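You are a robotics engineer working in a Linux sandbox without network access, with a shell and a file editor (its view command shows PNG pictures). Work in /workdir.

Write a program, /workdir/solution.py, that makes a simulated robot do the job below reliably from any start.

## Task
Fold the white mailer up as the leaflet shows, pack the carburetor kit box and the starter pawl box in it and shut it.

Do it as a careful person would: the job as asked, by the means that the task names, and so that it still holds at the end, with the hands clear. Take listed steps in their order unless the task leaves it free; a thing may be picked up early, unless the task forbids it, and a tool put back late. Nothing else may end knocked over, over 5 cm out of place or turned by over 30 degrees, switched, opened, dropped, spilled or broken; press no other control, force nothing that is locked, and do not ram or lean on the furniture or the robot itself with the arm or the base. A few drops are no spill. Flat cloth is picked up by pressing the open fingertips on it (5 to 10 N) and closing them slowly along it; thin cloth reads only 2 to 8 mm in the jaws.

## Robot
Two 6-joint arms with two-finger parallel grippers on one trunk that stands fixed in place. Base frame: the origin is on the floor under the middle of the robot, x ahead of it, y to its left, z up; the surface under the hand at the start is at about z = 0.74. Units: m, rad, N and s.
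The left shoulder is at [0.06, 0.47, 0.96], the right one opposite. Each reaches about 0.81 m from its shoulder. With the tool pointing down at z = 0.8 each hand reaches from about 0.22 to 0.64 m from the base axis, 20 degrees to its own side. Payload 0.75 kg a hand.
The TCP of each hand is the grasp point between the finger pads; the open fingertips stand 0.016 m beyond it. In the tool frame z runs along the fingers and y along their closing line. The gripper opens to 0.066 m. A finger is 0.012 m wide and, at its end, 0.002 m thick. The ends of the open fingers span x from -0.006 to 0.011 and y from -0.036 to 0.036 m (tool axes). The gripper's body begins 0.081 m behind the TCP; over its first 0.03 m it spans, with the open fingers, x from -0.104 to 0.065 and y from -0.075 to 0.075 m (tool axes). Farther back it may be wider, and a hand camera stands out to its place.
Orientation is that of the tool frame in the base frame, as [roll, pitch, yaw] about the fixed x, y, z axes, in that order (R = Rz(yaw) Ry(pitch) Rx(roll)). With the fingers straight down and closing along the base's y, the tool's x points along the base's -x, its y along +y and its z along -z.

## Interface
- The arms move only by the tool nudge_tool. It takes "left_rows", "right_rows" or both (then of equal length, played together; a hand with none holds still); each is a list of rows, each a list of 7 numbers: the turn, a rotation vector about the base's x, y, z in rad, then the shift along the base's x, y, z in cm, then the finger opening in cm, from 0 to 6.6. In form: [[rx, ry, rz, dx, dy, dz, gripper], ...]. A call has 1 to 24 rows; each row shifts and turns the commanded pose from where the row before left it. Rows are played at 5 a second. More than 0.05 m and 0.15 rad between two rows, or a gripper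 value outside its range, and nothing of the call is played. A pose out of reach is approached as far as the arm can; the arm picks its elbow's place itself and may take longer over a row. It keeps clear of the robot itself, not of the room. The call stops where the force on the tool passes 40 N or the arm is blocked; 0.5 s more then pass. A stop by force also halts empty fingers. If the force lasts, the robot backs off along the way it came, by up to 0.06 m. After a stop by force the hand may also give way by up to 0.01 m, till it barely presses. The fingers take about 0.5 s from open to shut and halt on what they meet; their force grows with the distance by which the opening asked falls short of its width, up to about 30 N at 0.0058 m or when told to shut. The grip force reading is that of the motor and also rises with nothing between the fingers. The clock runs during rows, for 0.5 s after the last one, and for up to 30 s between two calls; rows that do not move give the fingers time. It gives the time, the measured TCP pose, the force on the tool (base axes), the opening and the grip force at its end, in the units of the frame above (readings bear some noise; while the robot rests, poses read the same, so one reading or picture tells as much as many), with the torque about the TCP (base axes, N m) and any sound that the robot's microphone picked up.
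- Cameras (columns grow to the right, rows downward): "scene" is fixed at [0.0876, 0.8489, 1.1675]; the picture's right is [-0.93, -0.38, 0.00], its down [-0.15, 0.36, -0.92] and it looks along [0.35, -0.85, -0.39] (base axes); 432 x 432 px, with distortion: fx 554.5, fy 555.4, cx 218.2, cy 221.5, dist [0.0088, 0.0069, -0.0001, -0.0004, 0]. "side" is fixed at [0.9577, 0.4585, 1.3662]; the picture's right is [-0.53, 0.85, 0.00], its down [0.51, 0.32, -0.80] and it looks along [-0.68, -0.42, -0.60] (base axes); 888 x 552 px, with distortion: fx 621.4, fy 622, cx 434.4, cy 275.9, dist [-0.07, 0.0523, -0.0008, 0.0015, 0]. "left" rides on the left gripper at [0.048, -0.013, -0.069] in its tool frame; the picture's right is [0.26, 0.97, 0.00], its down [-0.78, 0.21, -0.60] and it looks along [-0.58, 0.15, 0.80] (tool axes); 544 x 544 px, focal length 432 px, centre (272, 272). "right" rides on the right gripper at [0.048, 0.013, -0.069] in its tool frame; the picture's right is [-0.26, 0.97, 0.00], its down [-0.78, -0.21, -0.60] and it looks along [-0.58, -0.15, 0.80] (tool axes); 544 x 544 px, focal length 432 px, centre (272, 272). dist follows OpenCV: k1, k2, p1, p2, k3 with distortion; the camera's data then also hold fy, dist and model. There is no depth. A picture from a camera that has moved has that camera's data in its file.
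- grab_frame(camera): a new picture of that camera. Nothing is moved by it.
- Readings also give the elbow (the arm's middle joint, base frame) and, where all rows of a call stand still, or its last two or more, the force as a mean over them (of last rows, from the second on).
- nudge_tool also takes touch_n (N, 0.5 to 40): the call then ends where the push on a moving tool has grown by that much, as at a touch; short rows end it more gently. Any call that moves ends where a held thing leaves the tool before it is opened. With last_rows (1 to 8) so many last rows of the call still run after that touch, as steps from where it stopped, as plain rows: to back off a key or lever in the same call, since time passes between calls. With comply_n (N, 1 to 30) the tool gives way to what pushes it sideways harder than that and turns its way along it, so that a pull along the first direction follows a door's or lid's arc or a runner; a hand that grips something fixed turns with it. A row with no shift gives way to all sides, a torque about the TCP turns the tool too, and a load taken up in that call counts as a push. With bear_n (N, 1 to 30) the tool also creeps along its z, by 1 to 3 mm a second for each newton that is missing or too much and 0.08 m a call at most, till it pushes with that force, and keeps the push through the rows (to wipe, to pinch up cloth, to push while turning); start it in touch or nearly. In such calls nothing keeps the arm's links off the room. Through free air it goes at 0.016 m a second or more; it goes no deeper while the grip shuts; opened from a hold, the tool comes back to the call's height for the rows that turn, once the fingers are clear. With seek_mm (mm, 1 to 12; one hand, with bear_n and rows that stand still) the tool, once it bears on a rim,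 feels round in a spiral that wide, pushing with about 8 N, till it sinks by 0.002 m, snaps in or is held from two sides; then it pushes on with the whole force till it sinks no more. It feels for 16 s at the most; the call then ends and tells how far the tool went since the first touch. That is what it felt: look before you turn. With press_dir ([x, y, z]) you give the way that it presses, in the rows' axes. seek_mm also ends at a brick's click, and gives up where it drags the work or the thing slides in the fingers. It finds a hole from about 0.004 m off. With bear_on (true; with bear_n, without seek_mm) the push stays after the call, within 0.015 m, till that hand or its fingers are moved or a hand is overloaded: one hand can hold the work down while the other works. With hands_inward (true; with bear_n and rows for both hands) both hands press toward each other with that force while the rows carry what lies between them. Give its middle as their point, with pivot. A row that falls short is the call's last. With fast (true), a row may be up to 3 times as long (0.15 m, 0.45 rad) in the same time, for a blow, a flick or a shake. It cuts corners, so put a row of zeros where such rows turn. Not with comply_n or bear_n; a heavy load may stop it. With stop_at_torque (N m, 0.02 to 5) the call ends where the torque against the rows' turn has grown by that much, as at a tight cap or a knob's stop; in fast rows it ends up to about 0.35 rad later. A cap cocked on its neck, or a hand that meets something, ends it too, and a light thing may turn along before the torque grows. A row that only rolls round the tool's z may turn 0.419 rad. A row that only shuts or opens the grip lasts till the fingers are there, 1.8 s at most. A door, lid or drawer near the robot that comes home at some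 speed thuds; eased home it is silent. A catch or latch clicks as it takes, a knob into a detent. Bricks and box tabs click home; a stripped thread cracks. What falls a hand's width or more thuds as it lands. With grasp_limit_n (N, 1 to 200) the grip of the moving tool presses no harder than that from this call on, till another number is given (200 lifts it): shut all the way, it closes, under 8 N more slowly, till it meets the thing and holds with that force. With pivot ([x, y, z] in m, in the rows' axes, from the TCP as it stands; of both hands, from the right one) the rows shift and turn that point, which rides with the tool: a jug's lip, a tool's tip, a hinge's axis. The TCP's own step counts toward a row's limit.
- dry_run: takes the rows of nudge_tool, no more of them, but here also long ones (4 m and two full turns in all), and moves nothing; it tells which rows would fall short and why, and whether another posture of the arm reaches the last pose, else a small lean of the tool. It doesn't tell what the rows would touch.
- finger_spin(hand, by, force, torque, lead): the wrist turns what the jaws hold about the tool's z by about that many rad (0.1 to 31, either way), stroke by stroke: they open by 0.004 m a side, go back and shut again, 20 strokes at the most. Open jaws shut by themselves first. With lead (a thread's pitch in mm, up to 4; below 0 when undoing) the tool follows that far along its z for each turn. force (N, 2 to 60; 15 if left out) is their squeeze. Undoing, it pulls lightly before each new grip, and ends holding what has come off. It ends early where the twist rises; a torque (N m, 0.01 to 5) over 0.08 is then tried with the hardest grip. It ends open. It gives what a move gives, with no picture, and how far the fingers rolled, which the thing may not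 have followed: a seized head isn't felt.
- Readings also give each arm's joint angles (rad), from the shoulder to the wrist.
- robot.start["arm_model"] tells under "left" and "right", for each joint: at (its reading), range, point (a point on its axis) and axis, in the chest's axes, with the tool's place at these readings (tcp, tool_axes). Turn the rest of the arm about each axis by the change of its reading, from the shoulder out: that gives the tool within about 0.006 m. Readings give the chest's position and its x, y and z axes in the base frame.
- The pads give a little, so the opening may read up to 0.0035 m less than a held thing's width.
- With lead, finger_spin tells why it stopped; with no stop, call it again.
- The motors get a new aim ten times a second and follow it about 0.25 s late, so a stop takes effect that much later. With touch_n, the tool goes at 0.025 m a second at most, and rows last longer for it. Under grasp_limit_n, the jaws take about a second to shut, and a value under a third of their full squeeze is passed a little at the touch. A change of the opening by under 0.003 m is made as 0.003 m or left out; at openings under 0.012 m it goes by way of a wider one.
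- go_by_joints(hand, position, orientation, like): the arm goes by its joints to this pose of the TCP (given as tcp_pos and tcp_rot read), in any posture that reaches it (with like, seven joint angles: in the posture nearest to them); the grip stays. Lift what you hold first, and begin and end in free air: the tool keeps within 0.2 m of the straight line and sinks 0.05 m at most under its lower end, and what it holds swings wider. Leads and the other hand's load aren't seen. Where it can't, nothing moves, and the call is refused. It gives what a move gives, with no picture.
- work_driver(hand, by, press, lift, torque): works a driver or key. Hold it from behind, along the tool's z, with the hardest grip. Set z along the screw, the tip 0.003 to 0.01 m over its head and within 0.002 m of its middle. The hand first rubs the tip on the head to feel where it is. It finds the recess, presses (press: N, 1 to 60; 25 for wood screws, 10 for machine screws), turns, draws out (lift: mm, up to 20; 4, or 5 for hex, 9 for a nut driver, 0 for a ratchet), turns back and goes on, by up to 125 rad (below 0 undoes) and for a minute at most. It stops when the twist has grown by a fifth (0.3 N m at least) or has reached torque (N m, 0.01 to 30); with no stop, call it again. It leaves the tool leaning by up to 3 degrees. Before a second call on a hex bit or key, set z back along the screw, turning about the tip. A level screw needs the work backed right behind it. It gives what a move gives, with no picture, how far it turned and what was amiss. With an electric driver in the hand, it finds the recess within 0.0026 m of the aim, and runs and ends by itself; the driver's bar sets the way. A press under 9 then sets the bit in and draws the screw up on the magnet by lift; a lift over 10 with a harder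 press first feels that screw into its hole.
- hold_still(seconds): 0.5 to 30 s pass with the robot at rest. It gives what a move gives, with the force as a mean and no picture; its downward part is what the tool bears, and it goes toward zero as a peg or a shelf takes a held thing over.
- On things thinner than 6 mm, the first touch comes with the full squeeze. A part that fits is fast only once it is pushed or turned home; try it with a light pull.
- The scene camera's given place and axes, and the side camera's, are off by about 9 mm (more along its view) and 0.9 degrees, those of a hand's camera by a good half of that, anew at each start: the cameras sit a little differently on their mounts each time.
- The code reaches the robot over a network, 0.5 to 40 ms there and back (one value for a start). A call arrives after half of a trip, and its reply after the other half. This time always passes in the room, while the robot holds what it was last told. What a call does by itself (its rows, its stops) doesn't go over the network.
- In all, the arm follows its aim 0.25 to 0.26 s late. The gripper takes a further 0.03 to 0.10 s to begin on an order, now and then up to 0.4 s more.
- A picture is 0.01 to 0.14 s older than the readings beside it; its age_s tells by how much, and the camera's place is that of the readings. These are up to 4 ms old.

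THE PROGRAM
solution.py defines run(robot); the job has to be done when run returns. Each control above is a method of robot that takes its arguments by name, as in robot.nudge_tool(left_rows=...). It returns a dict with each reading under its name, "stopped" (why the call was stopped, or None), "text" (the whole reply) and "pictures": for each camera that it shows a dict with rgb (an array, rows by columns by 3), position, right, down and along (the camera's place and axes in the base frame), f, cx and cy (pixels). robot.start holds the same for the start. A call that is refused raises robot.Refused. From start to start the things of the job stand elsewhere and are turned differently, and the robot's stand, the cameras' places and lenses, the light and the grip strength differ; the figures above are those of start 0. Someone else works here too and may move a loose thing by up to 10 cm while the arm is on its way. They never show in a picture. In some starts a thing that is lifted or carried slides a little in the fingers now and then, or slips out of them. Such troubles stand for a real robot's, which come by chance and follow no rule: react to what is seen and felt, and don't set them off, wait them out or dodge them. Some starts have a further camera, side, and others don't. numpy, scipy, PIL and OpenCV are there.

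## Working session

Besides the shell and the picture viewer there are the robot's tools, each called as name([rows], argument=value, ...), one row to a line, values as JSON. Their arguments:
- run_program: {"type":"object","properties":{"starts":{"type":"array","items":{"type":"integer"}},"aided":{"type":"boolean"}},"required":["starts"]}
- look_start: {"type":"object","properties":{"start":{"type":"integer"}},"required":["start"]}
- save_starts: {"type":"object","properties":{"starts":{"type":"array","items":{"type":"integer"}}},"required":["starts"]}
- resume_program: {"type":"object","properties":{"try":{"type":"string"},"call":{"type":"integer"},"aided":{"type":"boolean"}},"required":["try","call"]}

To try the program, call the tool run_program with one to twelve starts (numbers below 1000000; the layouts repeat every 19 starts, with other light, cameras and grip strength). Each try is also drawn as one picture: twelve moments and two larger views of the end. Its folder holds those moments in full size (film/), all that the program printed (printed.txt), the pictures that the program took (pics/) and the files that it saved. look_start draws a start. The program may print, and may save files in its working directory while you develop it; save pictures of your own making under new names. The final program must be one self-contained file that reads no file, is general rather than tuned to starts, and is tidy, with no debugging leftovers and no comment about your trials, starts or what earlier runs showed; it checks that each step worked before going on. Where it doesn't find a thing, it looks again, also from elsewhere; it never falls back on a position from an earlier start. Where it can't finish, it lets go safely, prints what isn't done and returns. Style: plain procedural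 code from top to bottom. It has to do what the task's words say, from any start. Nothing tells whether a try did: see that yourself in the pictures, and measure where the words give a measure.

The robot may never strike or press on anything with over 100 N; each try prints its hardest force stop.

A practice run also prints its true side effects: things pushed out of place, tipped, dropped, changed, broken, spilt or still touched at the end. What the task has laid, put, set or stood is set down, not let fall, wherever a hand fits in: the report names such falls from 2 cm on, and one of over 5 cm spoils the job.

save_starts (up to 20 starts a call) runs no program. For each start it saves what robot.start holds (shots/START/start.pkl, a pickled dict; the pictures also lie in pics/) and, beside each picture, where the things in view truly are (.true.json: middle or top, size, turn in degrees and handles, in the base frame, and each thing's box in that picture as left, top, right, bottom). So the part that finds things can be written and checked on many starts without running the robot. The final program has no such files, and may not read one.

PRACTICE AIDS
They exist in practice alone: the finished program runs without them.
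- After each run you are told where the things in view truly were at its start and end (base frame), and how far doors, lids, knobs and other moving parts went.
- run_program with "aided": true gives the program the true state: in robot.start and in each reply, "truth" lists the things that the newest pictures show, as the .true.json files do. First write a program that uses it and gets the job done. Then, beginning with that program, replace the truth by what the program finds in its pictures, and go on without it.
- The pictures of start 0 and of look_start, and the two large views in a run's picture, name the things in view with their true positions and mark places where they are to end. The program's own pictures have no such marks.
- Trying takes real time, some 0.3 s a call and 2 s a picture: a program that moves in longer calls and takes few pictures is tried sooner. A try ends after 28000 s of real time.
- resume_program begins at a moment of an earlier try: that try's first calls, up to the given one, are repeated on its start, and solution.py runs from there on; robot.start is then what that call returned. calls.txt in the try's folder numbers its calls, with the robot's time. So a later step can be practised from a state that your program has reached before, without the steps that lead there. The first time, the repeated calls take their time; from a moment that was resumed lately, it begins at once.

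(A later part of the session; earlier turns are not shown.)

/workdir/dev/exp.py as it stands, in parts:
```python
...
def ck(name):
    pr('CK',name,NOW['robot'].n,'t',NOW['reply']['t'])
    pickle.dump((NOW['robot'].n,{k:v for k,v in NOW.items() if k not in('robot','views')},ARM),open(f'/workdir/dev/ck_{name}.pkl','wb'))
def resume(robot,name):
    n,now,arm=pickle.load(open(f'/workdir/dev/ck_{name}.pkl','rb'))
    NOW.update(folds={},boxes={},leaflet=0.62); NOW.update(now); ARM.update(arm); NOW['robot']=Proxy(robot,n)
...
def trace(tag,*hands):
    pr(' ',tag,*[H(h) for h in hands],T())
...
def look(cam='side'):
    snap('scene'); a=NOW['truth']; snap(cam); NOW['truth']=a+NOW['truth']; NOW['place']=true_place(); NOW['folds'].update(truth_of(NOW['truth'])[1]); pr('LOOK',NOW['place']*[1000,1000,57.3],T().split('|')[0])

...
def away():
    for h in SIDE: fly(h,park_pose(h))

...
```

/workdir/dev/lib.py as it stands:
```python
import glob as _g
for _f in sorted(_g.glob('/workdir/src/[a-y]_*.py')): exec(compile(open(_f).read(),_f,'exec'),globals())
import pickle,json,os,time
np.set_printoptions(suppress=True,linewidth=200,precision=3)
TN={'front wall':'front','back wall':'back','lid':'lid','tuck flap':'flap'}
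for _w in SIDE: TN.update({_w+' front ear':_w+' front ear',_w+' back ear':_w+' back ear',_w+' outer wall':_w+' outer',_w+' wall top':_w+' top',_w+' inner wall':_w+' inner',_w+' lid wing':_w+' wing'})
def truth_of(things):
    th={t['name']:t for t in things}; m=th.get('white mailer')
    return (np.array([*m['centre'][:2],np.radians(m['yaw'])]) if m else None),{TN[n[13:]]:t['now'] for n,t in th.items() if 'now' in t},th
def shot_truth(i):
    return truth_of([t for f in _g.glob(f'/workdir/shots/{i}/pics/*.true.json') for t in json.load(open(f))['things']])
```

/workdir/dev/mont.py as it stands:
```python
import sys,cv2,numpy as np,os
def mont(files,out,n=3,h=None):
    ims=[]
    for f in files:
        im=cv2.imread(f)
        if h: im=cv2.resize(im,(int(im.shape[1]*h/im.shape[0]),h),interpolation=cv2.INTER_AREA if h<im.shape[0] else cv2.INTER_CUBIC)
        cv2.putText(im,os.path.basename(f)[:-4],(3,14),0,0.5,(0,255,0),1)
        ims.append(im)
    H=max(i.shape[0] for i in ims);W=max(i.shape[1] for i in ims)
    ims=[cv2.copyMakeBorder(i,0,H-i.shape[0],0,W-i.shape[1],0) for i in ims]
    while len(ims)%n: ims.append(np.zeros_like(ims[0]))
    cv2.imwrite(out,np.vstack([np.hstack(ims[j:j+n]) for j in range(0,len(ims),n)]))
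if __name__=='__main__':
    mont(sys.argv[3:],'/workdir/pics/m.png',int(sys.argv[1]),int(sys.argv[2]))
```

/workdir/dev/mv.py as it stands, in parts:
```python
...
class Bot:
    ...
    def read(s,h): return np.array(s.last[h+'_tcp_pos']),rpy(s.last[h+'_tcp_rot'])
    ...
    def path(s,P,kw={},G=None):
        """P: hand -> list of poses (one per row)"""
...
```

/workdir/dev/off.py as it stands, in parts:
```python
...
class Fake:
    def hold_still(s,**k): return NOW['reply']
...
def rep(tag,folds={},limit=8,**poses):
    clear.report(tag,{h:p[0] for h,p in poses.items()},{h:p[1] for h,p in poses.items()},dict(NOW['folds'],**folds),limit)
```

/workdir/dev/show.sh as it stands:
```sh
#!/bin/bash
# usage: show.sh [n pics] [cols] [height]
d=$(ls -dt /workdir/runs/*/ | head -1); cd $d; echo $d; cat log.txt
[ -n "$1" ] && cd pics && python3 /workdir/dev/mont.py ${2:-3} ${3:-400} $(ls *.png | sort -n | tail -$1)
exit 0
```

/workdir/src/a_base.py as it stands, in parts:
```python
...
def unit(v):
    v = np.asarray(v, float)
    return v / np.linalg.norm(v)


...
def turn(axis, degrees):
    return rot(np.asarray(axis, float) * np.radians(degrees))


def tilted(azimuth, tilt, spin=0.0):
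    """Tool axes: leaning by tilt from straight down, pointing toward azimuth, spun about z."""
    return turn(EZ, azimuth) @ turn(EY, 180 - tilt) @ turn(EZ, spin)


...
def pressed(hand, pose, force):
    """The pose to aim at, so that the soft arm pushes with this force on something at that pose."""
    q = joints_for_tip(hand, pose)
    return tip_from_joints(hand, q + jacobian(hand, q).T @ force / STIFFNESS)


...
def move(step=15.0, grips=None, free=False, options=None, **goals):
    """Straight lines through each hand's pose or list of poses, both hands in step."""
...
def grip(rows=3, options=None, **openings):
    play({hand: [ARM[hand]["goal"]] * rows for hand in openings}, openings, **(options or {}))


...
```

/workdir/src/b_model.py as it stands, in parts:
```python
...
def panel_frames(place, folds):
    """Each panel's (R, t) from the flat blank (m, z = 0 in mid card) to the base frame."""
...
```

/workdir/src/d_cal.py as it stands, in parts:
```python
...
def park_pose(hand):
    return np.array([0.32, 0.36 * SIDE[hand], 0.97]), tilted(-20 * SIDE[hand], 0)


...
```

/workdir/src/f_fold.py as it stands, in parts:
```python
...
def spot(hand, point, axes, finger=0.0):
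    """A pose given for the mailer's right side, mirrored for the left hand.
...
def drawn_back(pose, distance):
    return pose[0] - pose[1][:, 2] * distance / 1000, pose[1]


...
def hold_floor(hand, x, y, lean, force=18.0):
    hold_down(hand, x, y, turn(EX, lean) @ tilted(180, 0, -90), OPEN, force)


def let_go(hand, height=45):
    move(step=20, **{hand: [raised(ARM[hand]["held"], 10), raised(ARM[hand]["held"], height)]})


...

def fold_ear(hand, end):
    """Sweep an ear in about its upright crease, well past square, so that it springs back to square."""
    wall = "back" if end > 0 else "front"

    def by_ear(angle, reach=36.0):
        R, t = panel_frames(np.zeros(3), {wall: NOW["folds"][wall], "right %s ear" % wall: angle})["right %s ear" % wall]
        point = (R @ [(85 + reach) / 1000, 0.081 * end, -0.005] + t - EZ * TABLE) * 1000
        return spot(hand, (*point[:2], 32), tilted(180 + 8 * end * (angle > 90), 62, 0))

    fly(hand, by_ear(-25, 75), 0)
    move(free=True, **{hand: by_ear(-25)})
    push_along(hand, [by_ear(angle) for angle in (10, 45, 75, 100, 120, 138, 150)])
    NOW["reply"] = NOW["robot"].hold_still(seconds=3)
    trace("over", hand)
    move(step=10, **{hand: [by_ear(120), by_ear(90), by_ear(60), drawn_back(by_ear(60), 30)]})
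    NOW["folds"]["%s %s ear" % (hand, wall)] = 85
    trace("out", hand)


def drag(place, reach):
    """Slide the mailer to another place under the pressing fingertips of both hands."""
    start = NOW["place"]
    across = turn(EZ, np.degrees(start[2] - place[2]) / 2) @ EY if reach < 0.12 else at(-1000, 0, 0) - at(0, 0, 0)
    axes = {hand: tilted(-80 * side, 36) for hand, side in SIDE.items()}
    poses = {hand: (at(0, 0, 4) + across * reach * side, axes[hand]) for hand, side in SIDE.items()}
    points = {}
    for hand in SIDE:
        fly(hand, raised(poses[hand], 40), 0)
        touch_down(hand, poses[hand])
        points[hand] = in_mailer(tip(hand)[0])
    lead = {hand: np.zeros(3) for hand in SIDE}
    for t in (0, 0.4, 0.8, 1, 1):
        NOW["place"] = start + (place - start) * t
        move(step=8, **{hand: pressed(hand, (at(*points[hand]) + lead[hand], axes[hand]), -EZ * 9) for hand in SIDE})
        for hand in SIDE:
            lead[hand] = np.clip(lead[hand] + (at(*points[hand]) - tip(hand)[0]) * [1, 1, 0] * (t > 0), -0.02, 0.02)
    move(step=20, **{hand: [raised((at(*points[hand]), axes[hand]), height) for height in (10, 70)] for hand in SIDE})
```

View /workdir/start0/pics/000_side.png

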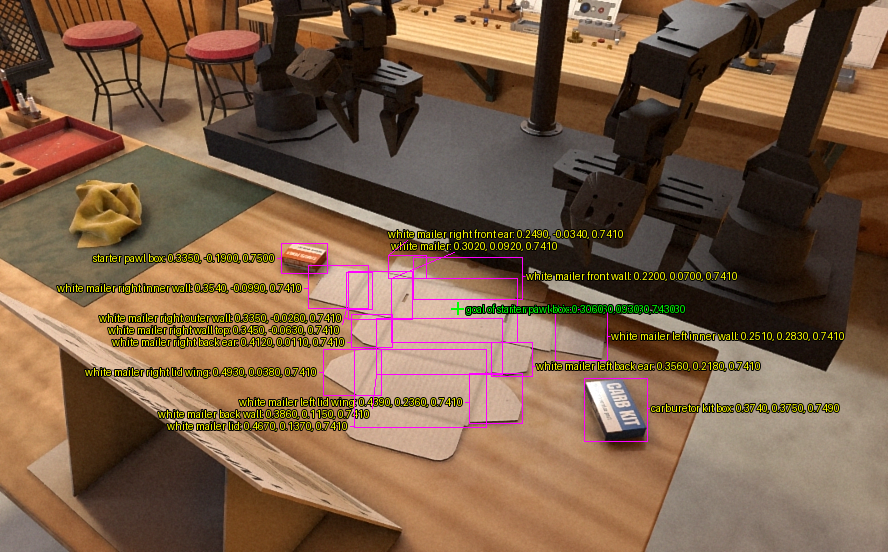

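```bash
cd /workdir; python3 - <<'E'
import re
s=open('src/f_fold.py').read()
a=s.index('def fold_ear'); b=s.index('def drag')
s=s[:a]+'''def on_panel(name, angle, x, y, behind):
    """A point (mm, in the mailer's frame) behind the outer face of a panel that is folded by angle."""
    R, t = panel_frames(np.zeros(3), {**NOW["folds"], name: angle})[name]
    return R @ [x, y, -behind] + (t - EZ * TABLE) * 1000


def sweep(hand, stages, most=0.016):
    """Push through (pose, opening, force) stages, aiming beyond each by as much as the arm fell short of the last."""
    lead = np.zeros(3)
    for pose, opening, force in stages:
        aim = pressed(hand, pose, force)
        move(step=6, grips={hand: opening}, **{hand: (aim[0] + lead, pose[1])})
        lead = 0.5 * lead + 0.7 * (pose[0] - tip(hand)[0])
        lead *= most / max(most, np.linalg.norm(lead))
        trace(round(opening), hand)


def fold_ear(hand, end):
    """Sweep an ear in with one finger, then pinch it flat on its wall, so that it springs back to square."""
    wall = "back" if end > 0 else "front"
    ear = "right %s ear" % wall
    axes = tilted(180, 54, 0) if end > 0 else tilted(188, 45, 8)

    def stage(angle, reach, behind, spare, force):
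        point = on_panel(ear, angle, 85 + reach, 74 * end, behind)
        point[2] = 24
        push = unit(on_panel(ear, angle, 100, 74 * end, 0) - on_panel(ear, angle, 100, 74 * end, 1))
        opening = float(np.clip((on_panel(wall, NOW["folds"][wall], 60, 74 * end, spare) - point)[1] * end, 14 * (angle < 170), OPEN))
        pose = spot(hand, point, axes, -end * opening / 2)
        return pose, opening, (spot(hand, point + push, axes)[0] - spot(hand, point, axes)[0]) * 1000 * force

    start, opening, _ = stage(-8, 34, 22, 0, 0)
    fly(hand, drawn_back(start, 50), opening)
    move(free=True, **{hand: start})
    sweep(hand, [stage(*figures) for figures in ((15, 36, 6, 18, 3), (45, 36, 4, 18, 3), (75, 35, 3, 18, 2.5), (100, 34, 3, 18, 2.5),
                                                 (125, 33, 3, 14, 2), (150, 31, 3, 6, 1))])
    last = stage(178, 30, 3, 2, 0)
    move(step=6, grips={hand: 0}, **{hand: last[0]})
    NOW["reply"] = NOW["robot"].hold_still(seconds=3)
    trace("pinch", hand)
    for pose, opening, _ in (stage(140, 33, 5, 14, 0), stage(100, 38, 8, 18, 0)):
        move(step=10, grips={hand: opening}, **{hand: pose})
    move(**{hand: drawn_back(pose, 60)})
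    NOW["folds"]["%s %s ear" % (hand, wall)] = 88
    trace("out", hand)


'''+s[b:]
s=s.replace('''        for hand in SIDE:
            lead[hand] = np.clip''','''        trace(t, "left", "right")
        for hand in SIDE:
            lead[hand] = np.clip''')
open('src/f_fold.py','w').write(s)
E
cat > dev/d2.py <<'E'
from off import *
for place in ((0.36,0,-90),(0.33,0,-90)):
    start(*place,dict(back=80,front=80,lid=6))
    hp=lib.spot('left',(20,0,4),turn(EX,13)@tilted(180,0,-90))
    def sw(hand,stages):
        for p,o,f in stages: rep('%.0f'%o,{},12,left=(hp,66),right=(p,o))
    lib.sweep=sw
    ARM['left']['goal']=hp
    for e in (1,-1): print(place,e); lib.fold_ear('right',e)
E
python3 dev/d2.py
```

```text
(0.36, 0, -90) 1
21 lq[1.3 -0.3 0.9 -1.9] rq[1.9 1.6 0.8 -2.5] r.f-/right back ear=-5
40 lq[1.3 -0.3 0.9 -1.9] rq[2.0 1.7 0.8 -2.6] r.f-/right back ear=8
50 lq[1.3 -0.3 0.9 -1.9] rq[2.0 1.8 0.8 -2.6] r.f+/right front ear=8
51 lq[1.3 -0.3 0.9 -1.9] rq[2.0 1.8 0.7 -2.6] r.f+/right front ear=3 r.f-/right back ear=10 r.rail/right wing=10
42 lq[1.3 -0.3 0.9 -1.9] rq[1.9 1.8 0.7 -2.5] r.rail/right wing=2 r.f-/right back ear=2 r.f-/right wing=8
24 lq[1.3 -0.3 0.9 -1.9] rq[1.9 1.7 0.7 -2.4] r.f-/right back ear=-7 r.rail/right wing=-4 r.f-/right wing=-3 r.f-/back=1 r.motor/right wing=1 r.block/right wing=5 r.f-/lid=5
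(0.36, 0, -90) -1
21 lq[1.3 -0.3 0.9 -1.9] rq[2.1 1.5 0.7 -2.3] r.f+/right front ear=-4
40 lq[1.3 -0.3 0.9 -1.9] rq[2.0 1.4 0.7 -2.2] 
50 lq[1.3 -0.3 0.9 -1.9] rq[1.9 1.4 0.7 -2.1] r.f-/right back ear=4 r.f-/right wing=5 r.rail/right wing=11
51 lq[1.3 -0.3 0.9 -1.9] rq[1.9 1.4 0.7 -2.1] r.f-/right back ear=-4 r.f-/right wing=-2 r.rail/right wing=-0 r.f-/back=9 r.motor/right wing=11
42 lq[1.3 -0.3 0.9 -1.9] rq[1.9 1.4 0.7 -2.1] r.rail/right wing=-10 r.f-/right back ear=-9 r.f+/right front ear=9 r.f-/right wing=11
24 lq[1.3 -0.3 0.9 -1.9] rq[1.9 1.4 0.6 -2.1] r.f-/right back ear=-2 r.f+/right front ear=-1 r.rail/right wing=2 r.f+/front=5
(0.33, 0, -90) 1
21 lq[1.4 -0.3 0.9 -1.9] rq[2.1 1.7 0.8 -2.6] r.f-/right back ear=-5
40 lq[1.4 -0.3 0.9 -1.9] rq[2.1 1.8 0.8 -2.7] r.f-/right back ear=8
50 lq[1.4 -0.3 0.9 -1.9] rq[2.1 1.9 0.8 -2.7] r.f+/right front ear=8
51 lq[1.4 -0.3 0.9 -1.9] rq[2.1 1.9 0.7 -2.7] r.f+/right front ear=3 r.f-/right back ear=10 r.rail/right wing=10
42 lq[1.4 -0.3 0.9 -1.9] rq[2.0 1.9 0.7 -2.6] r.rail/right wing=2 r.f-/right back ear=2 r.f-/right wing=8
24 lq[1.4 -0.3 0.9 -1.9] rq[2.0 1.8 0.7 -2.5] r.f-/right back ear=-7 r.rail/right wing=-4 r.f-/right wing=-3 r.f-/back=1 r.motor/right wing=1 r.block/right wing=5 r.f-/lid=5
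(0.33, 0, -90) -1
21 lq[1.4 -0.3 0.9 -1.9] rq[2.2 1.6 0.7 -2.4] r.f+/right front ear=-4
40 lq[1.4 -0.3 0.9 -1.9] rq[2.1 1.5 0.7 -2.3] 
50 lq[1.4 -0.3 0.9 -1.9] rq[2.0 1.5 0.7 -2.2] r.f-/right back ear=4 r.f-/right wing=5 r.rail/right wing=11
51 lq[1.4 -0.3 0.9 -1.9] rq[2.0 1.5 0.7 -2.2] r.f-/right back ear=-4 r.f-/right wing=-2 r.rail/right wing=-0 r.f-/back=9 r.motor/right wing=11
42 lq[1.4 -0.3 0.9 -1.9] rq[2.0 1.5 0.6 -2.2] r.rail/right wing=-10 r.f-/right back ear=-9 r.f+/right front ear=9 r.f-/right wing=11
24 lq[1.4 -0.3 0.9 -1.9] rq[2.0 1.6 0.6 -2.2] r.f-/right back ear=-2 r.f+/right front ear=-1 r.rail/right wing=2 r.f+/front=5
```

```bash
cd /workdir; sed -i 's/pose = spot(hand, point, axes, -end \* opening \/ 2)/pose = spot(hand, point, axes, end * opening \/ 2)/' src/f_fold.py; python3 dev/d2.py
```

```text
(0.36, 0, -90) 1
21 lq[1.3 -0.3 0.9 -1.9] rq[1.9 1.5 0.8 -2.4] r.f+/right back ear=1
40 lq[1.3 -0.3 0.9 -1.9] rq[1.9 1.6 0.8 -2.4] 
50 lq[1.3 -0.3 0.9 -1.9] rq[1.9 1.6 0.8 -2.4] r.block/right wing=9
51 lq[1.3 -0.3 0.9 -1.9] rq[1.8 1.6 0.8 -2.4] r.block/right wing=-3 r.motor/right wing=10 r.rail/right wing=10
42 lq[1.3 -0.3 0.9 -1.9] rq[1.8 1.6 0.7 -2.4] r.block/right wing=-14 r.motor/right wing=1 r.rail/right wing=2 r.f-/right back ear=9 r.f-/back=9 r.f-/right wing=9 r.f-/lid=11
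24 lq[1.3 -0.3 0.9 -1.9] rq[1.8 1.6 0.7 -2.3] r.block/right wing=-16 r.motor/right wing=-5 r.rail/right wing=-4 r.f-/back=1 r.f-/right back ear=1 r.f-/right wing=1 r.f-/lid=3
(0.36, 0, -90) -1
21 lq[1.3 -0.3 0.9 -1.9] rq[2.2 1.6 0.7 -2.4] r.f-/right front ear=1 r.f+/right front ear=10
40 lq[1.3 -0.3 0.9 -1.9] rq[2.1 1.6 0.7 -2.3] r.f+/right front ear=9
50 lq[1.3 -0.3 0.9 -1.9] rq[2.1 1.5 0.6 -2.2] r.f+/right front ear=8
51 lq[1.3 -0.3 0.9 -1.9] rq[2.0 1.5 0.6 -2.2] r.f+/right front ear=7 r.f+/front=8
42 lq[1.3 -0.3 0.9 -1.9] rq[2.0 1.5 0.6 -2.2] r.f+/right front ear=3 r.f+/front=3
24 lq[1.3 -0.3 0.9 -1.9] rq[2.0 1.5 0.6 -2.2] r.f+/front=-5 r.f+/right front ear=-5
(0.33, 0, -90) 1
21 lq[1.4 -0.3 0.9 -1.9] rq[2.0 1.6 0.8 -2.5] r.f+/right back ear=1
40 lq[1.4 -0.3 0.9 -1.9] rq[2.0 1.7 0.8 -2.5] 
50 lq[1.4 -0.3 0.9 -1.9] rq[2.0 1.7 0.8 -2.5] r.block/right wing=9
51 lq[1.4 -0.3 0.9 -1.9] rq[1.9 1.7 0.7 -2.5] r.block/right wing=-3 r.motor/right wing=10 r.rail/right wing=10
42 lq[1.4 -0.3 0.9 -1.9] rq[1.9 1.7 0.7 -2.5] r.block/right wing=-14 r.motor/right wing=1 r.rail/right wing=2 r.f-/right back ear=9 r.f-/back=9 r.f-/right wing=9 r.f-/lid=11
24 lq[1.4 -0.3 0.9 -1.9] rq[1.9 1.7 0.7 -2.4] r.block/right wing=-16 r.motor/right wing=-5 r.rail/right wing=-4 r.f-/back=1 r.f-/right back ear=1 r.f-/right wing=1 r.f-/lid=3
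(0.33, 0, -90) -1
   TIGHT right ['fold_ear:187'] 3
21 lq[1.4 -0.3 0.9 -1.9] rq[2.3 1.7 0.6 -2.5] r.f-/right front ear=1 r.f+/right front ear=10
40 lq[1.4 -0.3 0.9 -1.9] rq[2.2 1.7 0.6 -2.4] r.f+/right front ear=9
50 lq[1.4 -0.3 0.9 -1.9] rq[2.2 1.7 0.6 -2.3] r.f+/right front ear=8
51 lq[1.4 -0.3 0.9 -1.9] rq[2.1 1.7 0.6 -2.3] r.f+/right front ear=7 r.f+/front=8
42 lq[1.4 -0.3 0.9 -1.9] rq[2.1 1.7 0.6 -2.3] r.f+/right front ear=3 r.f+/front=3
24 lq[1.4 -0.3 0.9 -1.9] rq[2.1 1.7 0.6 -2.2] r.f+/front=-5 r.f+/right front ear=-5
```

```bash
cd /workdir; python3 - <<'E'
s=open('src/f_fold.py').read()
s=s.replace("axes = tilted(180, 54, 0) if end > 0 else tilted(188, 45, 8)","axes, height = (tilted(176, 66, 0), 33) if end > 0 else (tilted(182, 47, 0), 24)")
s=s.replace("point[2] = 24","point[2] = height").replace("point = on_panel(ear, angle, 85 + reach, 74 * end, behind)","point = on_panel(ear, angle, 85 + reach, (51 + height) * end, behind)")
s=s.replace("60, 74 * end, spare)","60, (51 + height) * end, spare)")
open('src/f_fold.py','w').write(s)
E
python3 dev/d2.py | head -14
cat > solution.py <<'E'
import sys
sys.path.insert(0,'/workdir/dev')
from exp import *
def run(robot):
    resume(robot,'s5')
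    drag(np.array([0.36,0,-np.pi/2]),0.15); look(); ck('s6')
E
```

```text
(0.36, 0, -90) 1
21 lq[1.3 -0.3 0.9 -1.9] rq[1.9 1.8 1.0 -2.7] r.f+/right back ear=1 r.cam/right inner=6 r.cam/table=11
40 lq[1.3 -0.3 0.9 -1.9] rq[1.9 1.9 1.0 -2.7] r.cam/right inner=6 r.cam/table=11
50 lq[1.3 -0.3 0.9 -1.9] rq[1.9 1.9 1.0 -2.7] r.cam/right inner=6 r.cam/table=11
51 lq[1.3 -0.3 0.9 -1.9] rq[1.9 1.9 0.9 -2.7] r.cam/right inner=6 r.cam/table=11
42 lq[1.3 -0.3 0.9 -1.9] rq[1.9 1.9 0.9 -2.6] r.cam/right inner=6 r.block/right wing=6 r.f-/right back ear=8 r.f-/right wing=8 r.f-/back=9 r.cam/right top=10 r.cam/table=11
24 lq[1.3 -0.3 0.9 -1.9] rq[1.8 1.9 0.9 -2.6] r.block/right wing=-3 r.f-/right wing=-0 r.f-/right back ear=-0 r.f-/back=1 r.cam/right top=6 r.cam/right inner=7 r.cam/right outer=8
(0.36, 0, -90) -1
21 lq[1.3 -0.3 0.9 -1.9] rq[2.3 1.8 0.7 -2.6] r.f-/right front ear=1
40 lq[1.3 -0.3 0.9 -1.9] rq[2.2 1.8 0.6 -2.6] 
50 lq[1.3 -0.3 0.9 -1.9] rq[2.1 1.8 0.6 -2.5] 
51 lq[1.3 -0.3 0.9 -1.9] rq[2.1 1.8 0.6 -2.5] r.f+/right front ear=12
42 lq[1.3 -0.3 0.9 -1.9] rq[2.1 1.8 0.6 -2.5] r.f+/right front ear=8 r.f+/front=8
24 lq[1.3 -0.3 0.9 -1.9] rq[2.1 1.8 0.6 -2.4] r.f+/front=-0 r.f+/right front ear=-0Traceback (most recent call last):
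  File "/workdir/dev/d2.py", line 9, in <module>
    for e in (1,-1): print(place,e); lib.fold_ear('right',e)
                                     ~~~~~~~~~~~~^^^^^^^^^^^
  File "/workdir/src/f_fold.py", line 191, in fold_ear
    move(step=6, grips={hand: 0}, **{hand: last[0]})
    ~~~~^^^^^^^^^^^^^^^^^^^^^^^^^^^^^^^^^^^^^^^^^^^^
  File "/workdir/src/a_base.py", line 213, in move
    return play(paths, grips, free, **(options or {}))
  File "/workdir/dev/exp.py", line 88, in dev_play
    if c<0.008: pr('   TIGHT',h,where,round(c*1000))
                ~~^^^^^^^^^^^^^^^^^^^^^^^^^^^^^^^^^^
  File "/workdir/dev/exp.py", line 5, in pr
    print(*[np.round(x,1).tolist() if isinstance(x,np.ndarray) else (round(float(x),3) if isinstance(x,(float,np.floating)) else x) for x in a],file=LOG,flush=True)
    ~~~~~^^^^^^^^^^^^^^^^^^^^^^^^^^^^^^^^^^^^^^^^^^^^^^^^^^^^^^^^^^^^^^^^^^^^^^^^^^^^^^^^^^^^^^^^^^^^^^^^^^^^^^^^^^^^^^^^^^^^^^^^^^^^^^^^^^^^^^^^^^^^^^^^^^^^^^^^^^^
BrokenPipeError: [Errno 32] Broken pipe
Exception ignored on flushing sys.stdout:
BrokenPipeError: [Errno 32] Broken pipe
```

resume_program(try="033_start15", call=117, aided=true)

```text
start 15: the program ran to its end; ended at 259 s after 19 calls; force stops 0; side effects: none; picture: runs/035_start15/film.png
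truly, at the start (base frame, m): white mailer middle [0.347, -0.027, 0.741], turned -86.0 degrees; carburetor kit box middle [0.329, 0.338, 0.749], turned 42.0 degrees; white mailer inside top [0.351, -0.026, 0.743], turned -86.0 degrees; starter pawl box middle [0.292, -0.367, 0.75], turned -39.0 degrees; white mailer right wall top middle [0.358, -0.187, 0.741], turned to -0.0 degrees (shut 90.0, open 0.0); white mailer right outer wall middle [0.356, -0.149, 0.741], turned to -0.0 degrees (shut 90.0, open 0.0); white mailer right inner wall middle [0.361, -0.224, 0.741], turned to -0.0 degrees (shut 90.0, open 0.0); white mailer right back ear middle [0.439, -0.128, 0.741], turned to 0.0 degrees (shut 90.0, open 0.0); white mailer right front ear middle [0.27, -0.14, 0.741], turned to -0.0 degrees (shut 90.0, open 0.0); white mailer right lid wing middle [0.523, -0.117, 0.741], turned to 0.0 degrees (shut 90.0, open 0.0); white mailer left wall top middle [0.335, 0.134, 0.741], turned to -0.0 degrees (shut 90.0, open 0.0); white mailer left inner wall middle [0.333, 0.171, 0.741], turned to -0.0 degrees (shut 90.0, open 0.0); white mailer left outer wall middle [0.338, 0.096, 0.741], turned to -0.0 degrees (shut 90.0, open 0.0); white mailer back wall middle [0.433, -0.02, 0.741], turned to -0.0 degrees (shut 90.0, open 0.0); white mailer left front ear middle [0.255, 0.075, 0.741], turned to -0.0 degrees (shut 90.0, open 0.0); white mailer front wall middle [0.261, -0.033, 0.741], turned to 0.0 degrees (shut 90.0, open 0.0)
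truly, at the end (base frame, m): white mailer middle [0.386, -0.01, 0.742], turned -98.0 degrees; carburetor kit box middle [0.329, 0.338, 0.749], turned 42.0 degrees; white mailer inside top [0.39, -0.011, 0.743], turned -98.0 degrees; starter pawl box middle [0.292, -0.367, 0.75], turned -39.0 degrees; white mailer left front ear middle [0.346, 0.104, 0.774], turned to 4.3 degrees (shut 90.0, open 0.0); white mailer right lid wing middle [0.441, -0.122, 0.858], turned to 1.4 degrees (shut 90.0, open 0.0); white mailer right back ear middle [0.429, -0.125, 0.774], turned to -2.5 degrees (shut 90.0, open 0.0); white mailer right wall top middle [0.363, -0.169, 0.742], turned to 0.9 degrees (shut 90.0, open 0.0); white mailer right front ear middle [0.313, -0.108, 0.774], turned to -1.2 degrees (shut 90.0, open 0.0); white mailer right outer wall middle [0.368, -0.132, 0.742], turned to 0.0 degrees (shut 90.0, open 0.0); white mailer left wall top middle [0.409, 0.149, 0.742], turned to 0.2 degrees (shut 90.0, open 0.0); white mailer left inner wall middle [0.415, 0.185, 0.742], turned to -0.0 degrees (shut 90.0, open 0.0); white mailer right inner wall middle [0.357, -0.206, 0.743], turned to 1.0 degrees (shut 90.0, open 0.0); white mailer left outer wall middle [0.404, 0.111, 0.742], turned to -0.0 degrees (shut 90.0, open 0.0); white mailer left back ear middle [0.46, 0.088, 0.774], turned to -1.1 degrees (shut 90.0, open 0.0); white mailer left lid wing middle [0.471, 0.081, 0.858], turned to 0.0 degrees (shut 90.0, open 0.0)
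truly, parts that move: white mailer right wall top turns from 90 (shut) to 0 (open) degrees: -0 at the start, -0 to 1 on the way, 0.9 at the end; white mailer right outer wall turns from 90 (shut) to 0 (open) degrees: -0 at the start, -0 to -0 on the way, 0 at the end; white mailer right inner wall turns from 90 (shut) to 0 (open) degrees: -0 at the start, -0 to 1.1 on the way, 1 at the end; white mailer right back ear turns from 90 (shut) to 0 (open) degrees: 0 at the start, -2.5 to 0 on the way, -2.5 at the end; white mailer right front ear turns from 90 (shut) to 0 (open) degrees: -0 at the start, -1.2 to -0 on the way, -1.2 at the end; white mailer right lid wing turns from 90 (shut) to 0 (open) degrees: 0 at the start, 0 to 1.5 on the way, 1.4 at the end; white mailer left wall top turns from 90 (shut) to 0 (open) degrees: -0 at the start, -0 to 1.2 on the way, 0.2 at the end; white mailer left inner wall turns from 90 (shut) to 0 (open) degrees: -0 at the start, -0 to -0 on the way, -0 at the end
```

```bash
cd /workdir; dev/show.sh
```

```text
/workdir/runs/035_start15/
  0 l:(-148,6,6.2) e(4,9,10) F[0,-4,10] r:(151,2,7.2) e(-4,3,9) F[-4,1,-1] LFE=4.3 |d 2 3 2 0 t0
  0.4 l:(-152,6,6.3) e(0,8,10) F[0,4,4] r:(148,-9,6.8) e(-7,-7,9) F[9,-10,19] LFE=4.3 |d -1 2 2 -4 t0
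  0.8 l:(-152,9,6.2) e(-3,12,9) F[-2,4,4] r:(143,-3,6.6) e(-13,-10,9) F[5,-12,18] LFE=4.3 |d 0 10 1 -8 t0
  1 l:(-149,4,6.4) e(-3,12,9) F[-2,3,7] r:(149,3,6.5) e(-13,-7,9) F[-1,-8,11] LFE=4.3 |d 5 17 1 -9 t0
  1 l:(-147,3,6.4) e(-1,11,9) F[-6,-1,10] r:(152,5,6.9) e(-10,-3,9) F[-5,2,0] LFE=4.3 |d 8 18 2 -8 t0
LOOK [377.8, -8.2, -98.2] LFE=4.3 
CK s6 136 t 259.3
```

```bash
cd /workdir; python3 - <<'E'
s=open('src/f_fold.py').read()
s=s.replace('''        trace(t, "left", "right")
''','')
s+='''

def slide_by_wall(hand, place):
    """Take the raised front wall and slide the mailer to another place."""
    def on_wall():
        return spot(hand, on_panel("front", NOW["folds"]["front"], 32, -98, 0), turn(EX, 90 - NOW["folds"]["front"]) @ tilted(180, 0, 0))

    start = NOW["place"]
    fly(hand, drawn_back(on_wall(), 50), 40)
    move(free=True, step=10, **{hand: on_wall()})
    grip(**{hand: 0})
    trace(gap(hand), hand)
    poses = []
    for t in (0.25, 0.5, 0.75, 1):
        NOW["place"] = start + (place - start) * t
        poses.append(on_wall())
    move(step=8, **{hand: poses})
    trace("slid", hand)
    grip(**{hand: 30})
    move(**{hand: drawn_back(on_wall(), 50)})
'''
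open('src/f_fold.py','w').write(s)
E
cat > solution.py <<'E'
import sys
sys.path.insert(0,'/workdir/dev')
from exp import *
def run(robot):
    resume(robot,'s5'); look()
    slide_by_wall('right',np.array([0.36,0,-np.pi/2])); look(); ck('s6')
    for h in ('right','left'):
        fly(h,park_pose(h))
        hold_floor(OTHER[h],20,0,13,22); fold_ear(h,1); look(); ck('b'+h); fold_ear(h,-1); let_go(OTHER[h]); look(); ck('e'+h)
    away(); look(); ck('s7')
E
```

```text
(no output)
```

resume_program(try="033_start15", call=117, aided=true)

```text
start 15: the program ran to its end; ended at 393 s after 98 calls; force stops 0; side effects: none; picture: runs/036_start15/film.png
truly, at the start (base frame, m): white mailer middle [0.347, -0.027, 0.741], turned -86.0 degrees; carburetor kit box middle [0.329, 0.338, 0.749], turned 42.0 degrees; white mailer inside top [0.351, -0.026, 0.743], turned -86.0 degrees; starter pawl box middle [0.292, -0.367, 0.75], turned -39.0 degrees; white mailer right wall top middle [0.358, -0.187, 0.741], turned to -0.0 degrees (shut 90.0, open 0.0); white mailer right outer wall middle [0.356, -0.149, 0.741], turned to -0.0 degrees (shut 90.0, open 0.0); white mailer right inner wall middle [0.361, -0.224, 0.741], turned to -0.0 degrees (shut 90.0, open 0.0); white mailer right back ear middle [0.439, -0.128, 0.741], turned to 0.0 degrees (shut 90.0, open 0.0); white mailer right front ear middle [0.27, -0.14, 0.741], turned to -0.0 degrees (shut 90.0, open 0.0); white mailer right lid wing middle [0.523, -0.117, 0.741], turned to 0.0 degrees (shut 90.0, open 0.0); white mailer left wall top middle [0.335, 0.134, 0.741], turned to -0.0 degrees (shut 90.0, open 0.0); white mailer left inner wall middle [0.333, 0.171, 0.741], turned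 to -0.0 degrees (shut 90.0, open 0.0); white mailer left outer wall middle [0.338, 0.096, 0.741], turned to -0.0 degrees (shut 90.0, open 0.0); white mailer back wall middle [0.433, -0.02, 0.741], turned to -0.0 degrees (shut 90.0, open 0.0); white mailer left front ear middle [0.255, 0.075, 0.741], turned to -0.0 degrees (shut 90.0, open 0.0); white mailer front wall middle [0.261, -0.033, 0.741], turned to 0.0 degrees (shut 90.0, open 0.0)
truly, at the end (base frame, m): white mailer middle [0.351, 0.001, 0.741], turned -89.0 degrees; carburetor kit box middle [0.329, 0.338, 0.749], turned 42.0 degrees; white mailer inside top [0.355, 0.001, 0.743], turned -89.0 degrees; starter pawl box middle [0.292, -0.367, 0.75], turned -39.0 degrees; white mailer right inner wall middle [0.354, -0.197, 0.743], turned to 1.0 degrees (shut 90.0, open 0.0); white mailer left inner wall middle [0.349, 0.199, 0.742], turned to 0.0 degrees (shut 90.0, open 0.0); white mailer left lid wing middle [0.416, 0.104, 0.859], turned to -1.3 degrees (shut 90.0, open 0.0); white mailer right lid wing middle [0.418, -0.101, 0.859], turned to -0.4 degrees (shut 90.0, open 0.0); white mailer left wall top middle [0.35, 0.162, 0.742], turned to 1.0 degrees (shut 90.0, open 0.0); white mailer right wall top middle [0.353, -0.16, 0.742], turned to 0.9 degrees (shut 90.0, open 0.0); white mailer left back ear middle [0.401, 0.109, 0.775], turned to 13.8 degrees (shut 90.0, open 0.0); white mailer right back ear middle [0.405, -0.106, 0.775], turned to 11.4 degrees (shut 90.0, open 0.0); white mailer left outer wall middle [0.35, 0.124, 0.742], turned to 0.0 degrees (shut 90.0, open 0.0); white mailer right outer wall middle [0.353, -0.122, 0.742], turned to 0.2 degrees (shut 90.0, open 0.0); white mailer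 left front ear middle [0.313, 0.082, 0.779], turned to 99.4 degrees (shut 90.0, open 0.0); white mailer right front ear middle [0.315, -0.081, 0.779], turned to 98.3 degrees (shut 90.0, open 0.0)
truly, parts that move: white mailer right wall top turns from 90 (shut) to 0 (open) degrees: -0 at the start, -0 to 1 on the way, 0.9 at the end; white mailer right outer wall turns from 90 (shut) to 0 (open) degrees: -0 at the start, -0 to 0.2 on the way, 0.2 at the end; white mailer right inner wall turns from 90 (shut) to 0 (open) degrees: -0 at the start, -0 to 1.1 on the way, 1 at the end; white mailer right back ear turns from 90 (shut) to 0 (open) degrees: 0 at the start, -2.5 to 34 on the way, 11.4 at the end; white mailer right front ear turns from 90 (shut) to 0 (open) degrees: -0 at the start, -1.2 to 172 on the way, 98.3 at the end; white mailer right lid wing turns from 90 (shut) to 0 (open) degrees: 0 at the start, -0.8 to 1.5 on the way, -0.4 at the end; white mailer left wall top turns from 90 (shut) to 0 (open) degrees: -0 at the start, -0 to 1.2 on the way, 1 at the end; white mailer left inner wall turns from 90 (shut) to 0 (open) degrees: -0 at the start, -0 to -0 on the way, 0 at the end
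```

```bash
cd /workdir; dev/show.sh 2 2 450
```

```text
/workdir/runs/036_start15/
LOOK [364.8, -3.2, -105.2] LFE=4.3 front=80 lid=6 back=80 
  1.9 r:(32,-59,47.3) e(-0,0,0) F[-5,1,7] front=79 LFE=4.3 back=80 lid=6 |d 0 0 2 0 t0
  slid r:(32,-59,48.5) e(0,0,1) F[-8,3,-3] front=79 LFE=4.3 back=79 lid=6 |d 1 1 2 0 t0
LOOK [360.8, -1.2, -90.2] front=79 LFE=4.3 lid=6 back=79 
CK s6 127 t 244.5
  21 r:(117,59,35.7) e(2,3,3) F[-1,6,-6] RBE=19 front=79 back=92 LFE=4.3 lid=6 |d -0 1 1 0 t0
  40 r:(115,57,35.5) e(5,7,4) F[0,6,-5] RBE=32 front=79 back=95 LFE=4.3 lid=5.3 |d -0 1 1 0 t0
  50 r:(110,64,33.0) e(15,18,2) F[8,0,3] RBE=32 front=79 back=95 LFE=4.3 lid=5.0 |d 0 -1 1 -1 t0
  51 r:(100,69,33.5) e(27,31,0) F[14,1,4] RBE=33 front=79 back=95 LFE=4.3 lid=4.8 |d -1 -1 1 -1 t0
  42 r:(86,72,34.0) e(28,33,0) F[16,0,4] RBE=34 front=79 back=95 LFE=4.3 lid=4.6 |d -2 -2 1 -1 t0
  24 r:(74,69,33.7) e(23,28,1) F[12,-1,4] RBE=32 front=79 back=95 LFE=4.3 lid=3.9 |d -3 -2 1 -1 t0
  pinch r:(63,64,32.5) e(7,8,-0) F[4,-4,3] RBE=20 front=79 back=95 LFE=4.3 |d -3 -2 1 -1 t0
  out r:(143,45,58.7) e(0,2,1) F[-3,3,-6] front=79 RBE=11 back=83 LFE=4.3 lid=3.8 |d 0 -9 1 -6 t0
LOOK [351.8, -1.2, -96.2] front=79 RBE=11 back=82 LFE=4.3 lid=3.8 
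CK bright 152 t 288.1
   TIGHT right ['fold_ear:187'] -2
REACH right hand out of reach, approached as f
  21 r:(116,-56,30.3) e(-6,0,4) F[3,-5,4] RFE=26 front=89 back=81 LFE=4.3 RBE=11 lid=3.8 |d 0 0 1 0 t0
  40 r:(112,-52,25.8) e(-5,2,3) F[6,-3,4] RFE=47 front=89 back=81 LFE=4.3 RBE=11 lid=3.8 |d 0 0 1 0 t0
  50 r:(95,-49,26.6) e(-3,3,4) F[5,-2,3] RFE=86 front=83 back=81 LFE=4.3 RBE=11 lid=3.8 |d 0 0 1 0 t0
  51 r:(79,-48,27.8) e(-4,5,5) F[4,-2,3] RFE=112 front=74 back=81 LFE=4.3 RBE=11 lid=3.8 |d 0 0 1 0 t0
  42 r:(66,-50,26.1) e(-5,5,6) F[5,-1,3] RFE=134 front=71 back=81 LFE=4.3 RBE=11 lid=3.8 |d 0 0 1 0 t0
  24 r:(59,-49,25.7) e(-4,4,5) F[6,-2,3] RFE=153 front=78 back=81 LFE=4.3 RBE=11 lid=3.8 |d 0 0 1 0 t0
  pinch r:(56,-48,26.2) e(1,7,2) F[8,-1,0] RFE=172 front=88 back=81 LFE=4.4 RBE=11 lid=3.8 |d -0 1 1 0 t0
  out r:(124,-42,69.8) e(-7,2,5) F[-4,3,-4] front=75 RFE=99 back=81 LFE=4.4 RBE=11 lid=3.8 |d -0 1 1 0 t0
LOOK [352.8, -1.2, -96.2] back=81 RFE=99 front=75 lid=3.8 LFE=4.4 RBE=11 
CK eright 168 t 311.1
  21 l:(-117,59,35.8) e(-2,3,3) F[1,7,-5] LBE=15 front=75 back=96 RFE=98 RBE=11 lid=3.9 LFE=4.4 |d -2 1 1 0 t0
  40 l:(-117,58,35.6) e(-7,9,4) F[-1,9,-4] LBE=26 front=75 back=96 RFE=98 RBE=11 lid=3.9 LFE=4.4 |d -2 1 1 1 t0
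  50 l:(-112,61,35.3) e(-20,19,4) F[-6,6,-2] LBE=30 front=75 back=95 RFE=98 RBE=11 lid=3.9 LFE=4.4 |d -2 -1 1 1 t0
  51 l:(-102,66,34.4) e(-32,30,3) F[-14,0,6] LBE=32 front=75 back=95 RFE=98 RBE=11 lid=4.1 LFE=4.4 |d -1 -1 1 1 t0
  42 l:(-90,69,33.0) e(-33,31,0) F[-15,0,4] LBE=31 front=75 back=95 RFE=98 RBE=11 lid=4.3 LFE=4.4 |d 0 -2 1 2 t0
  24 l:(-75,67,34.8) e(-26,26,2) F[-11,0,4] LBE=28 front=75 back=96 RFE=98 RBE=11 lid=3.8 LFE=4.4 |d 0 -3 1 2 t0
  pinch l:(-63,61,32.3) e(-8,6,-1) F[-5,-5,2] LBE=19 front=75 back=95 RFE=98 RBE=11 lid=3.6 LFE=4.4 |d 0 -3 1 2 t0
  out l:(-142,43,59.2) e(1,1,2) F[2,4,-5] LBE=14 front=75 back=82 RFE=98 RBE=11 lid=4.4 LFE=4.4 |d -3 -10 1 7 t0
LOOK [342.8, 2.8, -89.2] LBE=14 front=75 back=82 RFE=98 RBE=11 lid=4.4 LFE=4.4 
CK bleft 193 t 355.7
   TIGHT left ['fold_ear:187'] 6
  21 l:(-123,-60,25.0) e(-1,-3,-1) F[-2,-4,2] LFE=23 front=81 RFE=98 back=81 RBE=11 LBE=14 lid=4.4 |d 0 0 1 0 t0
  39 l:(-114,-53,24.7) e(-3,1,-1) F[-6,-3,3] LFE=43 front=82 RFE=98 back=81 LBE=14 RBE=11 lid=4.4 |d 0 0 1 0 t0
  49 l:(-97,-55,23.4) e(-3,-1,-2) F[-6,-3,4] LFE=74 front=84 RFE=98 back=81 LBE=14 RBE=11 lid=4.4 |d 0 0 1 0 t0
  50 l:(-83,-50,24.2) e(-3,1,-1) F[-5,-3,2] LFE=102 front=77 RFE=98 back=81 LBE=14 RBE=11 lid=4.4 |d 0 0 1 0 t0
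  41 l:(-70,-53,23.8) e(-3,2,-1) F[-4,-1,3] LFE=127 front=72 back=81 RFE=98 LBE=14 RBE=11 lid=4.4 |d 0 0 1 0 t0
  23 l:(-63,-52,22.7) e(-5,1,-1) F[-5,-2,3] LFE=150 front=77 RFE=98 back=81 LBE=14 RBE=11 lid=4.4 |d 0 0 1 0 t0
  pinch l:(-61,-50,23.0) e(-6,6,-1) F[-7,0,5] LFE=172 front=87 RFE=98 back=81 LBE=14 RBE=11 lid=4.4 |d 0 0 1 0 t0
  out l:(-132,-48,63.9) e(-1,-2,-1) F[4,3,-6] front=76 RFE=98 back=81 LFE=99 RBE=11 LBE=14 lid=4.4 |d 0 0 1 0 t0
LOOK [342.8, 2.8, -89.2] back=81 front=76 LFE=99 RFE=98 lid=4.4 RBE=11 LBE=14 
CK eleft 209 t 378.4
LOOK [342.8, 2.8, -89.2] LBE=14 RBE=11 LFE=99 RFE=98 
CK s7 215 t 392.9
```

```bash
cd /workdir; python3 - <<'E'
s=open('src/f_fold.py').read()
s=s.replace("""    axes, height = (tilted(176, 66, 0), 33) if end > 0 else (tilted(182, 47, 0), 24)

    def stage(angle, reach, behind, spare, force):
""","""
    def stage(angle, reach, behind, spare, force):
        height = np.interp(angle, [45, 100], [13, 33 if end > 0 else 24])
        axes = tilted(177, np.interp(angle, [45, 100], [50, 66])) if end > 0 else tilted(184, 46)
""")
s=s.replace("(100, 34, 3, 18, 2.5)","(100, 34, 3, 10, 2.5)").replace("(125, 33, 3, 14, 2), (150, 31, 3, 6, 1)","(125, 33, 3, 4, 2), (150, 31, 3, 2, 1)")
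open('src/f_fold.py','w').write(s)
E
python3 dev/d2.py 2>&1| head -14
cat > solution.py <<'E'
import sys
sys.path.insert(0,'/workdir/dev')
from exp import *
def run(robot):
    resume(robot,'s6')
    for h in ('right','left'):
        fly(h,park_pose(h))
        hold_floor(OTHER[h],20,0,13,22); fold_ear(h,1); look(); fold_ear(h,-1); let_go(OTHER[h]); look(); ck('e'+h)
    away(); look(); ck('s7')
E
```

```text
(0.36, 0, -90) 1
21 lq[1.3 -0.3 0.9 -1.9] rq[1.9 1.6 0.7 -2.4] r.f+/right back ear=2
40 lq[1.3 -0.3 0.9 -1.9] rq[1.9 1.6 0.7 -2.4] r.block/right wing=11
50 lq[1.3 -0.3 0.9 -1.9] rq[1.9 1.8 0.8 -2.6] r.cam/right inner=9
43 lq[1.3 -0.3 0.9 -1.9] rq[1.9 1.9 0.9 -2.7] r.f-/right back ear=5 r.cam/right inner=6 r.f-/back=7 r.f-/right wing=10 r.cam/table=11
32 lq[1.3 -0.3 0.9 -1.9] rq[1.9 1.9 0.9 -2.6] r.f-/right back ear=-2 r.f-/back=0 r.f-/right wing=1 r.block/right wing=5 r.cam/right inner=6 r.cam/right top=10 r.cam/table=11
20 lq[1.3 -0.3 0.9 -1.9] rq[1.8 1.9 0.9 -2.6] r.f-/right back ear=-4 r.f-/right wing=-4 r.block/right wing=-3 r.f-/back=-3 r.cam/right top=6 r.cam/right inner=7 r.rail/right wing=8
(0.36, 0, -90) -1
21 lq[1.3 -0.3 0.9 -1.9] rq[2.2 1.8 0.7 -2.6] r.f-/right front ear=1
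40 lq[1.3 -0.3 0.9 -1.9] rq[2.2 1.7 0.6 -2.6] r.f+/right front ear=12
50 lq[1.3 -0.3 0.9 -1.9] rq[2.1 1.7 0.6 -2.5] r.f+/right front ear=11
43 lq[1.3 -0.3 0.9 -1.9] rq[2.1 1.7 0.6 -2.4] r.f+/right front ear=3 r.f+/front=6
32 lq[1.3 -0.3 0.9 -1.9] rq[2.0 1.7 0.6 -2.4] r.f+/right front ear=-3 r.f+/front=-2
20 lq[1.3 -0.3 0.9 -1.9] rq[2.0 1.7 0.6 -2.4] r.f+/right front ear=-5 r.f+/front=-5
```

resume_program(try="036_start15", call=127, aided=true)

```text
start 15: the program ran to its end; ended at 386 s after 86 calls; force stops 0; side effects: none; picture: runs/037_start15/film.png
truly, at the start (base frame, m): white mailer middle [0.347, -0.027, 0.741], turned -86.0 degrees; carburetor kit box middle [0.329, 0.338, 0.749], turned 42.0 degrees; white mailer inside top [0.351, -0.026, 0.743], turned -86.0 degrees; starter pawl box middle [0.292, -0.367, 0.75], turned -39.0 degrees; white mailer right wall top middle [0.358, -0.187, 0.741], turned to -0.0 degrees (shut 90.0, open 0.0); white mailer right outer wall middle [0.356, -0.149, 0.741], turned to -0.0 degrees (shut 90.0, open 0.0); white mailer right inner wall middle [0.361, -0.224, 0.741], turned to -0.0 degrees (shut 90.0, open 0.0); white mailer right back ear middle [0.439, -0.128, 0.741], turned to 0.0 degrees (shut 90.0, open 0.0); white mailer right front ear middle [0.27, -0.14, 0.741], turned to -0.0 degrees (shut 90.0, open 0.0); white mailer right lid wing middle [0.523, -0.117, 0.741], turned to 0.0 degrees (shut 90.0, open 0.0); white mailer left wall top middle [0.335, 0.134, 0.741], turned to -0.0 degrees (shut 90.0, open 0.0); white mailer left inner wall middle [0.333, 0.171, 0.741], turned to -0.0 degrees (shut 90.0, open 0.0); white mailer left outer wall middle [0.338, 0.096,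 0.741], turned to -0.0 degrees (shut 90.0, open 0.0); white mailer back wall middle [0.433, -0.02, 0.741], turned to -0.0 degrees (shut 90.0, open 0.0); white mailer left front ear middle [0.255, 0.075, 0.741], turned to -0.0 degrees (shut 90.0, open 0.0); white mailer front wall middle [0.261, -0.033, 0.741], turned to 0.0 degrees (shut 90.0, open 0.0)
truly, at the end (base frame, m): white mailer middle [0.373, -0.008, 0.741], turned -94.0 degrees; carburetor kit box middle [0.329, 0.338, 0.749], turned 42.0 degrees; white mailer inside top [0.377, -0.008, 0.743], turned -94.0 degrees; starter pawl box middle [0.292, -0.367, 0.75], turned -39.0 degrees; white mailer right inner wall middle [0.358, -0.205, 0.743], turned to 0.9 degrees (shut 90.0, open 0.0); white mailer right lid wing middle [0.432, -0.115, 0.859], turned to 1.3 degrees (shut 90.0, open 0.0); white mailer left inner wall middle [0.388, 0.19, 0.742], turned to -0.0 degrees (shut 90.0, open 0.0); white mailer right wall top middle [0.361, -0.168, 0.742], turned to 0.8 degrees (shut 90.0, open 0.0); white mailer left lid wing middle [0.448, 0.089, 0.859], turned to 0.0 degrees (shut 90.0, open 0.0); white mailer left wall top middle [0.385, 0.153, 0.742], turned to 0.9 degrees (shut 90.0, open 0.0); white mailer right outer wall middle [0.364, -0.13, 0.742], turned to 0.0 degrees (shut 90.0, open 0.0); white mailer right front ear middle [0.33, -0.086, 0.779], turned to 98.7 degrees (shut 90.0, open 0.0); white mailer right back ear middle [0.402, -0.091, 0.778], turned to 98.8 degrees (shut 90.0, open 0.0); white mailer left outer wall middle [0.382, 0.115, 0.742], turned to 0.0 degrees (shut 90.0, open 0.0); white mailer left front ear middle [0.342, 0.076, 0.779], turned to 99.6 degrees (shut 90.0,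 open 0.0); white mailer left back ear middle [0.414, 0.071, 0.778], turned to 99.6 degrees (shut 90.0, open 0.0)
truly, parts that move: white mailer right wall top turns from 90 (shut) to 0 (open) degrees: -0 at the start, -0 to 1 on the way, 0.8 at the end; white mailer right outer wall turns from 90 (shut) to 0 (open) degrees: -0 at the start, -0 to 0.1 on the way, 0 at the end; white mailer right inner wall turns from 90 (shut) to 0 (open) degrees: -0 at the start, -0 to 1.1 on the way, 0.9 at the end; white mailer right back ear turns from 90 (shut) to 0 (open) degrees: 0 at the start, -2.5 to 172 on the way, 98.8 at the end; white mailer right front ear turns from 90 (shut) to 0 (open) degrees: -0 at the start, -1.2 to 172 on the way, 98.7 at the end; white mailer right lid wing turns from 90 (shut) to 0 (open) degrees: 0 at the start, 0 to 1.5 on the way, 1.3 at the end; white mailer left wall top turns from 90 (shut) to 0 (open) degrees: -0 at the start, -0 to 1.2 on the way, 0.9 at the end; white mailer left inner wall turns from 90 (shut) to 0 (open) degrees: -0 at the start, -0 to -0 on the way, -0 at the end
```

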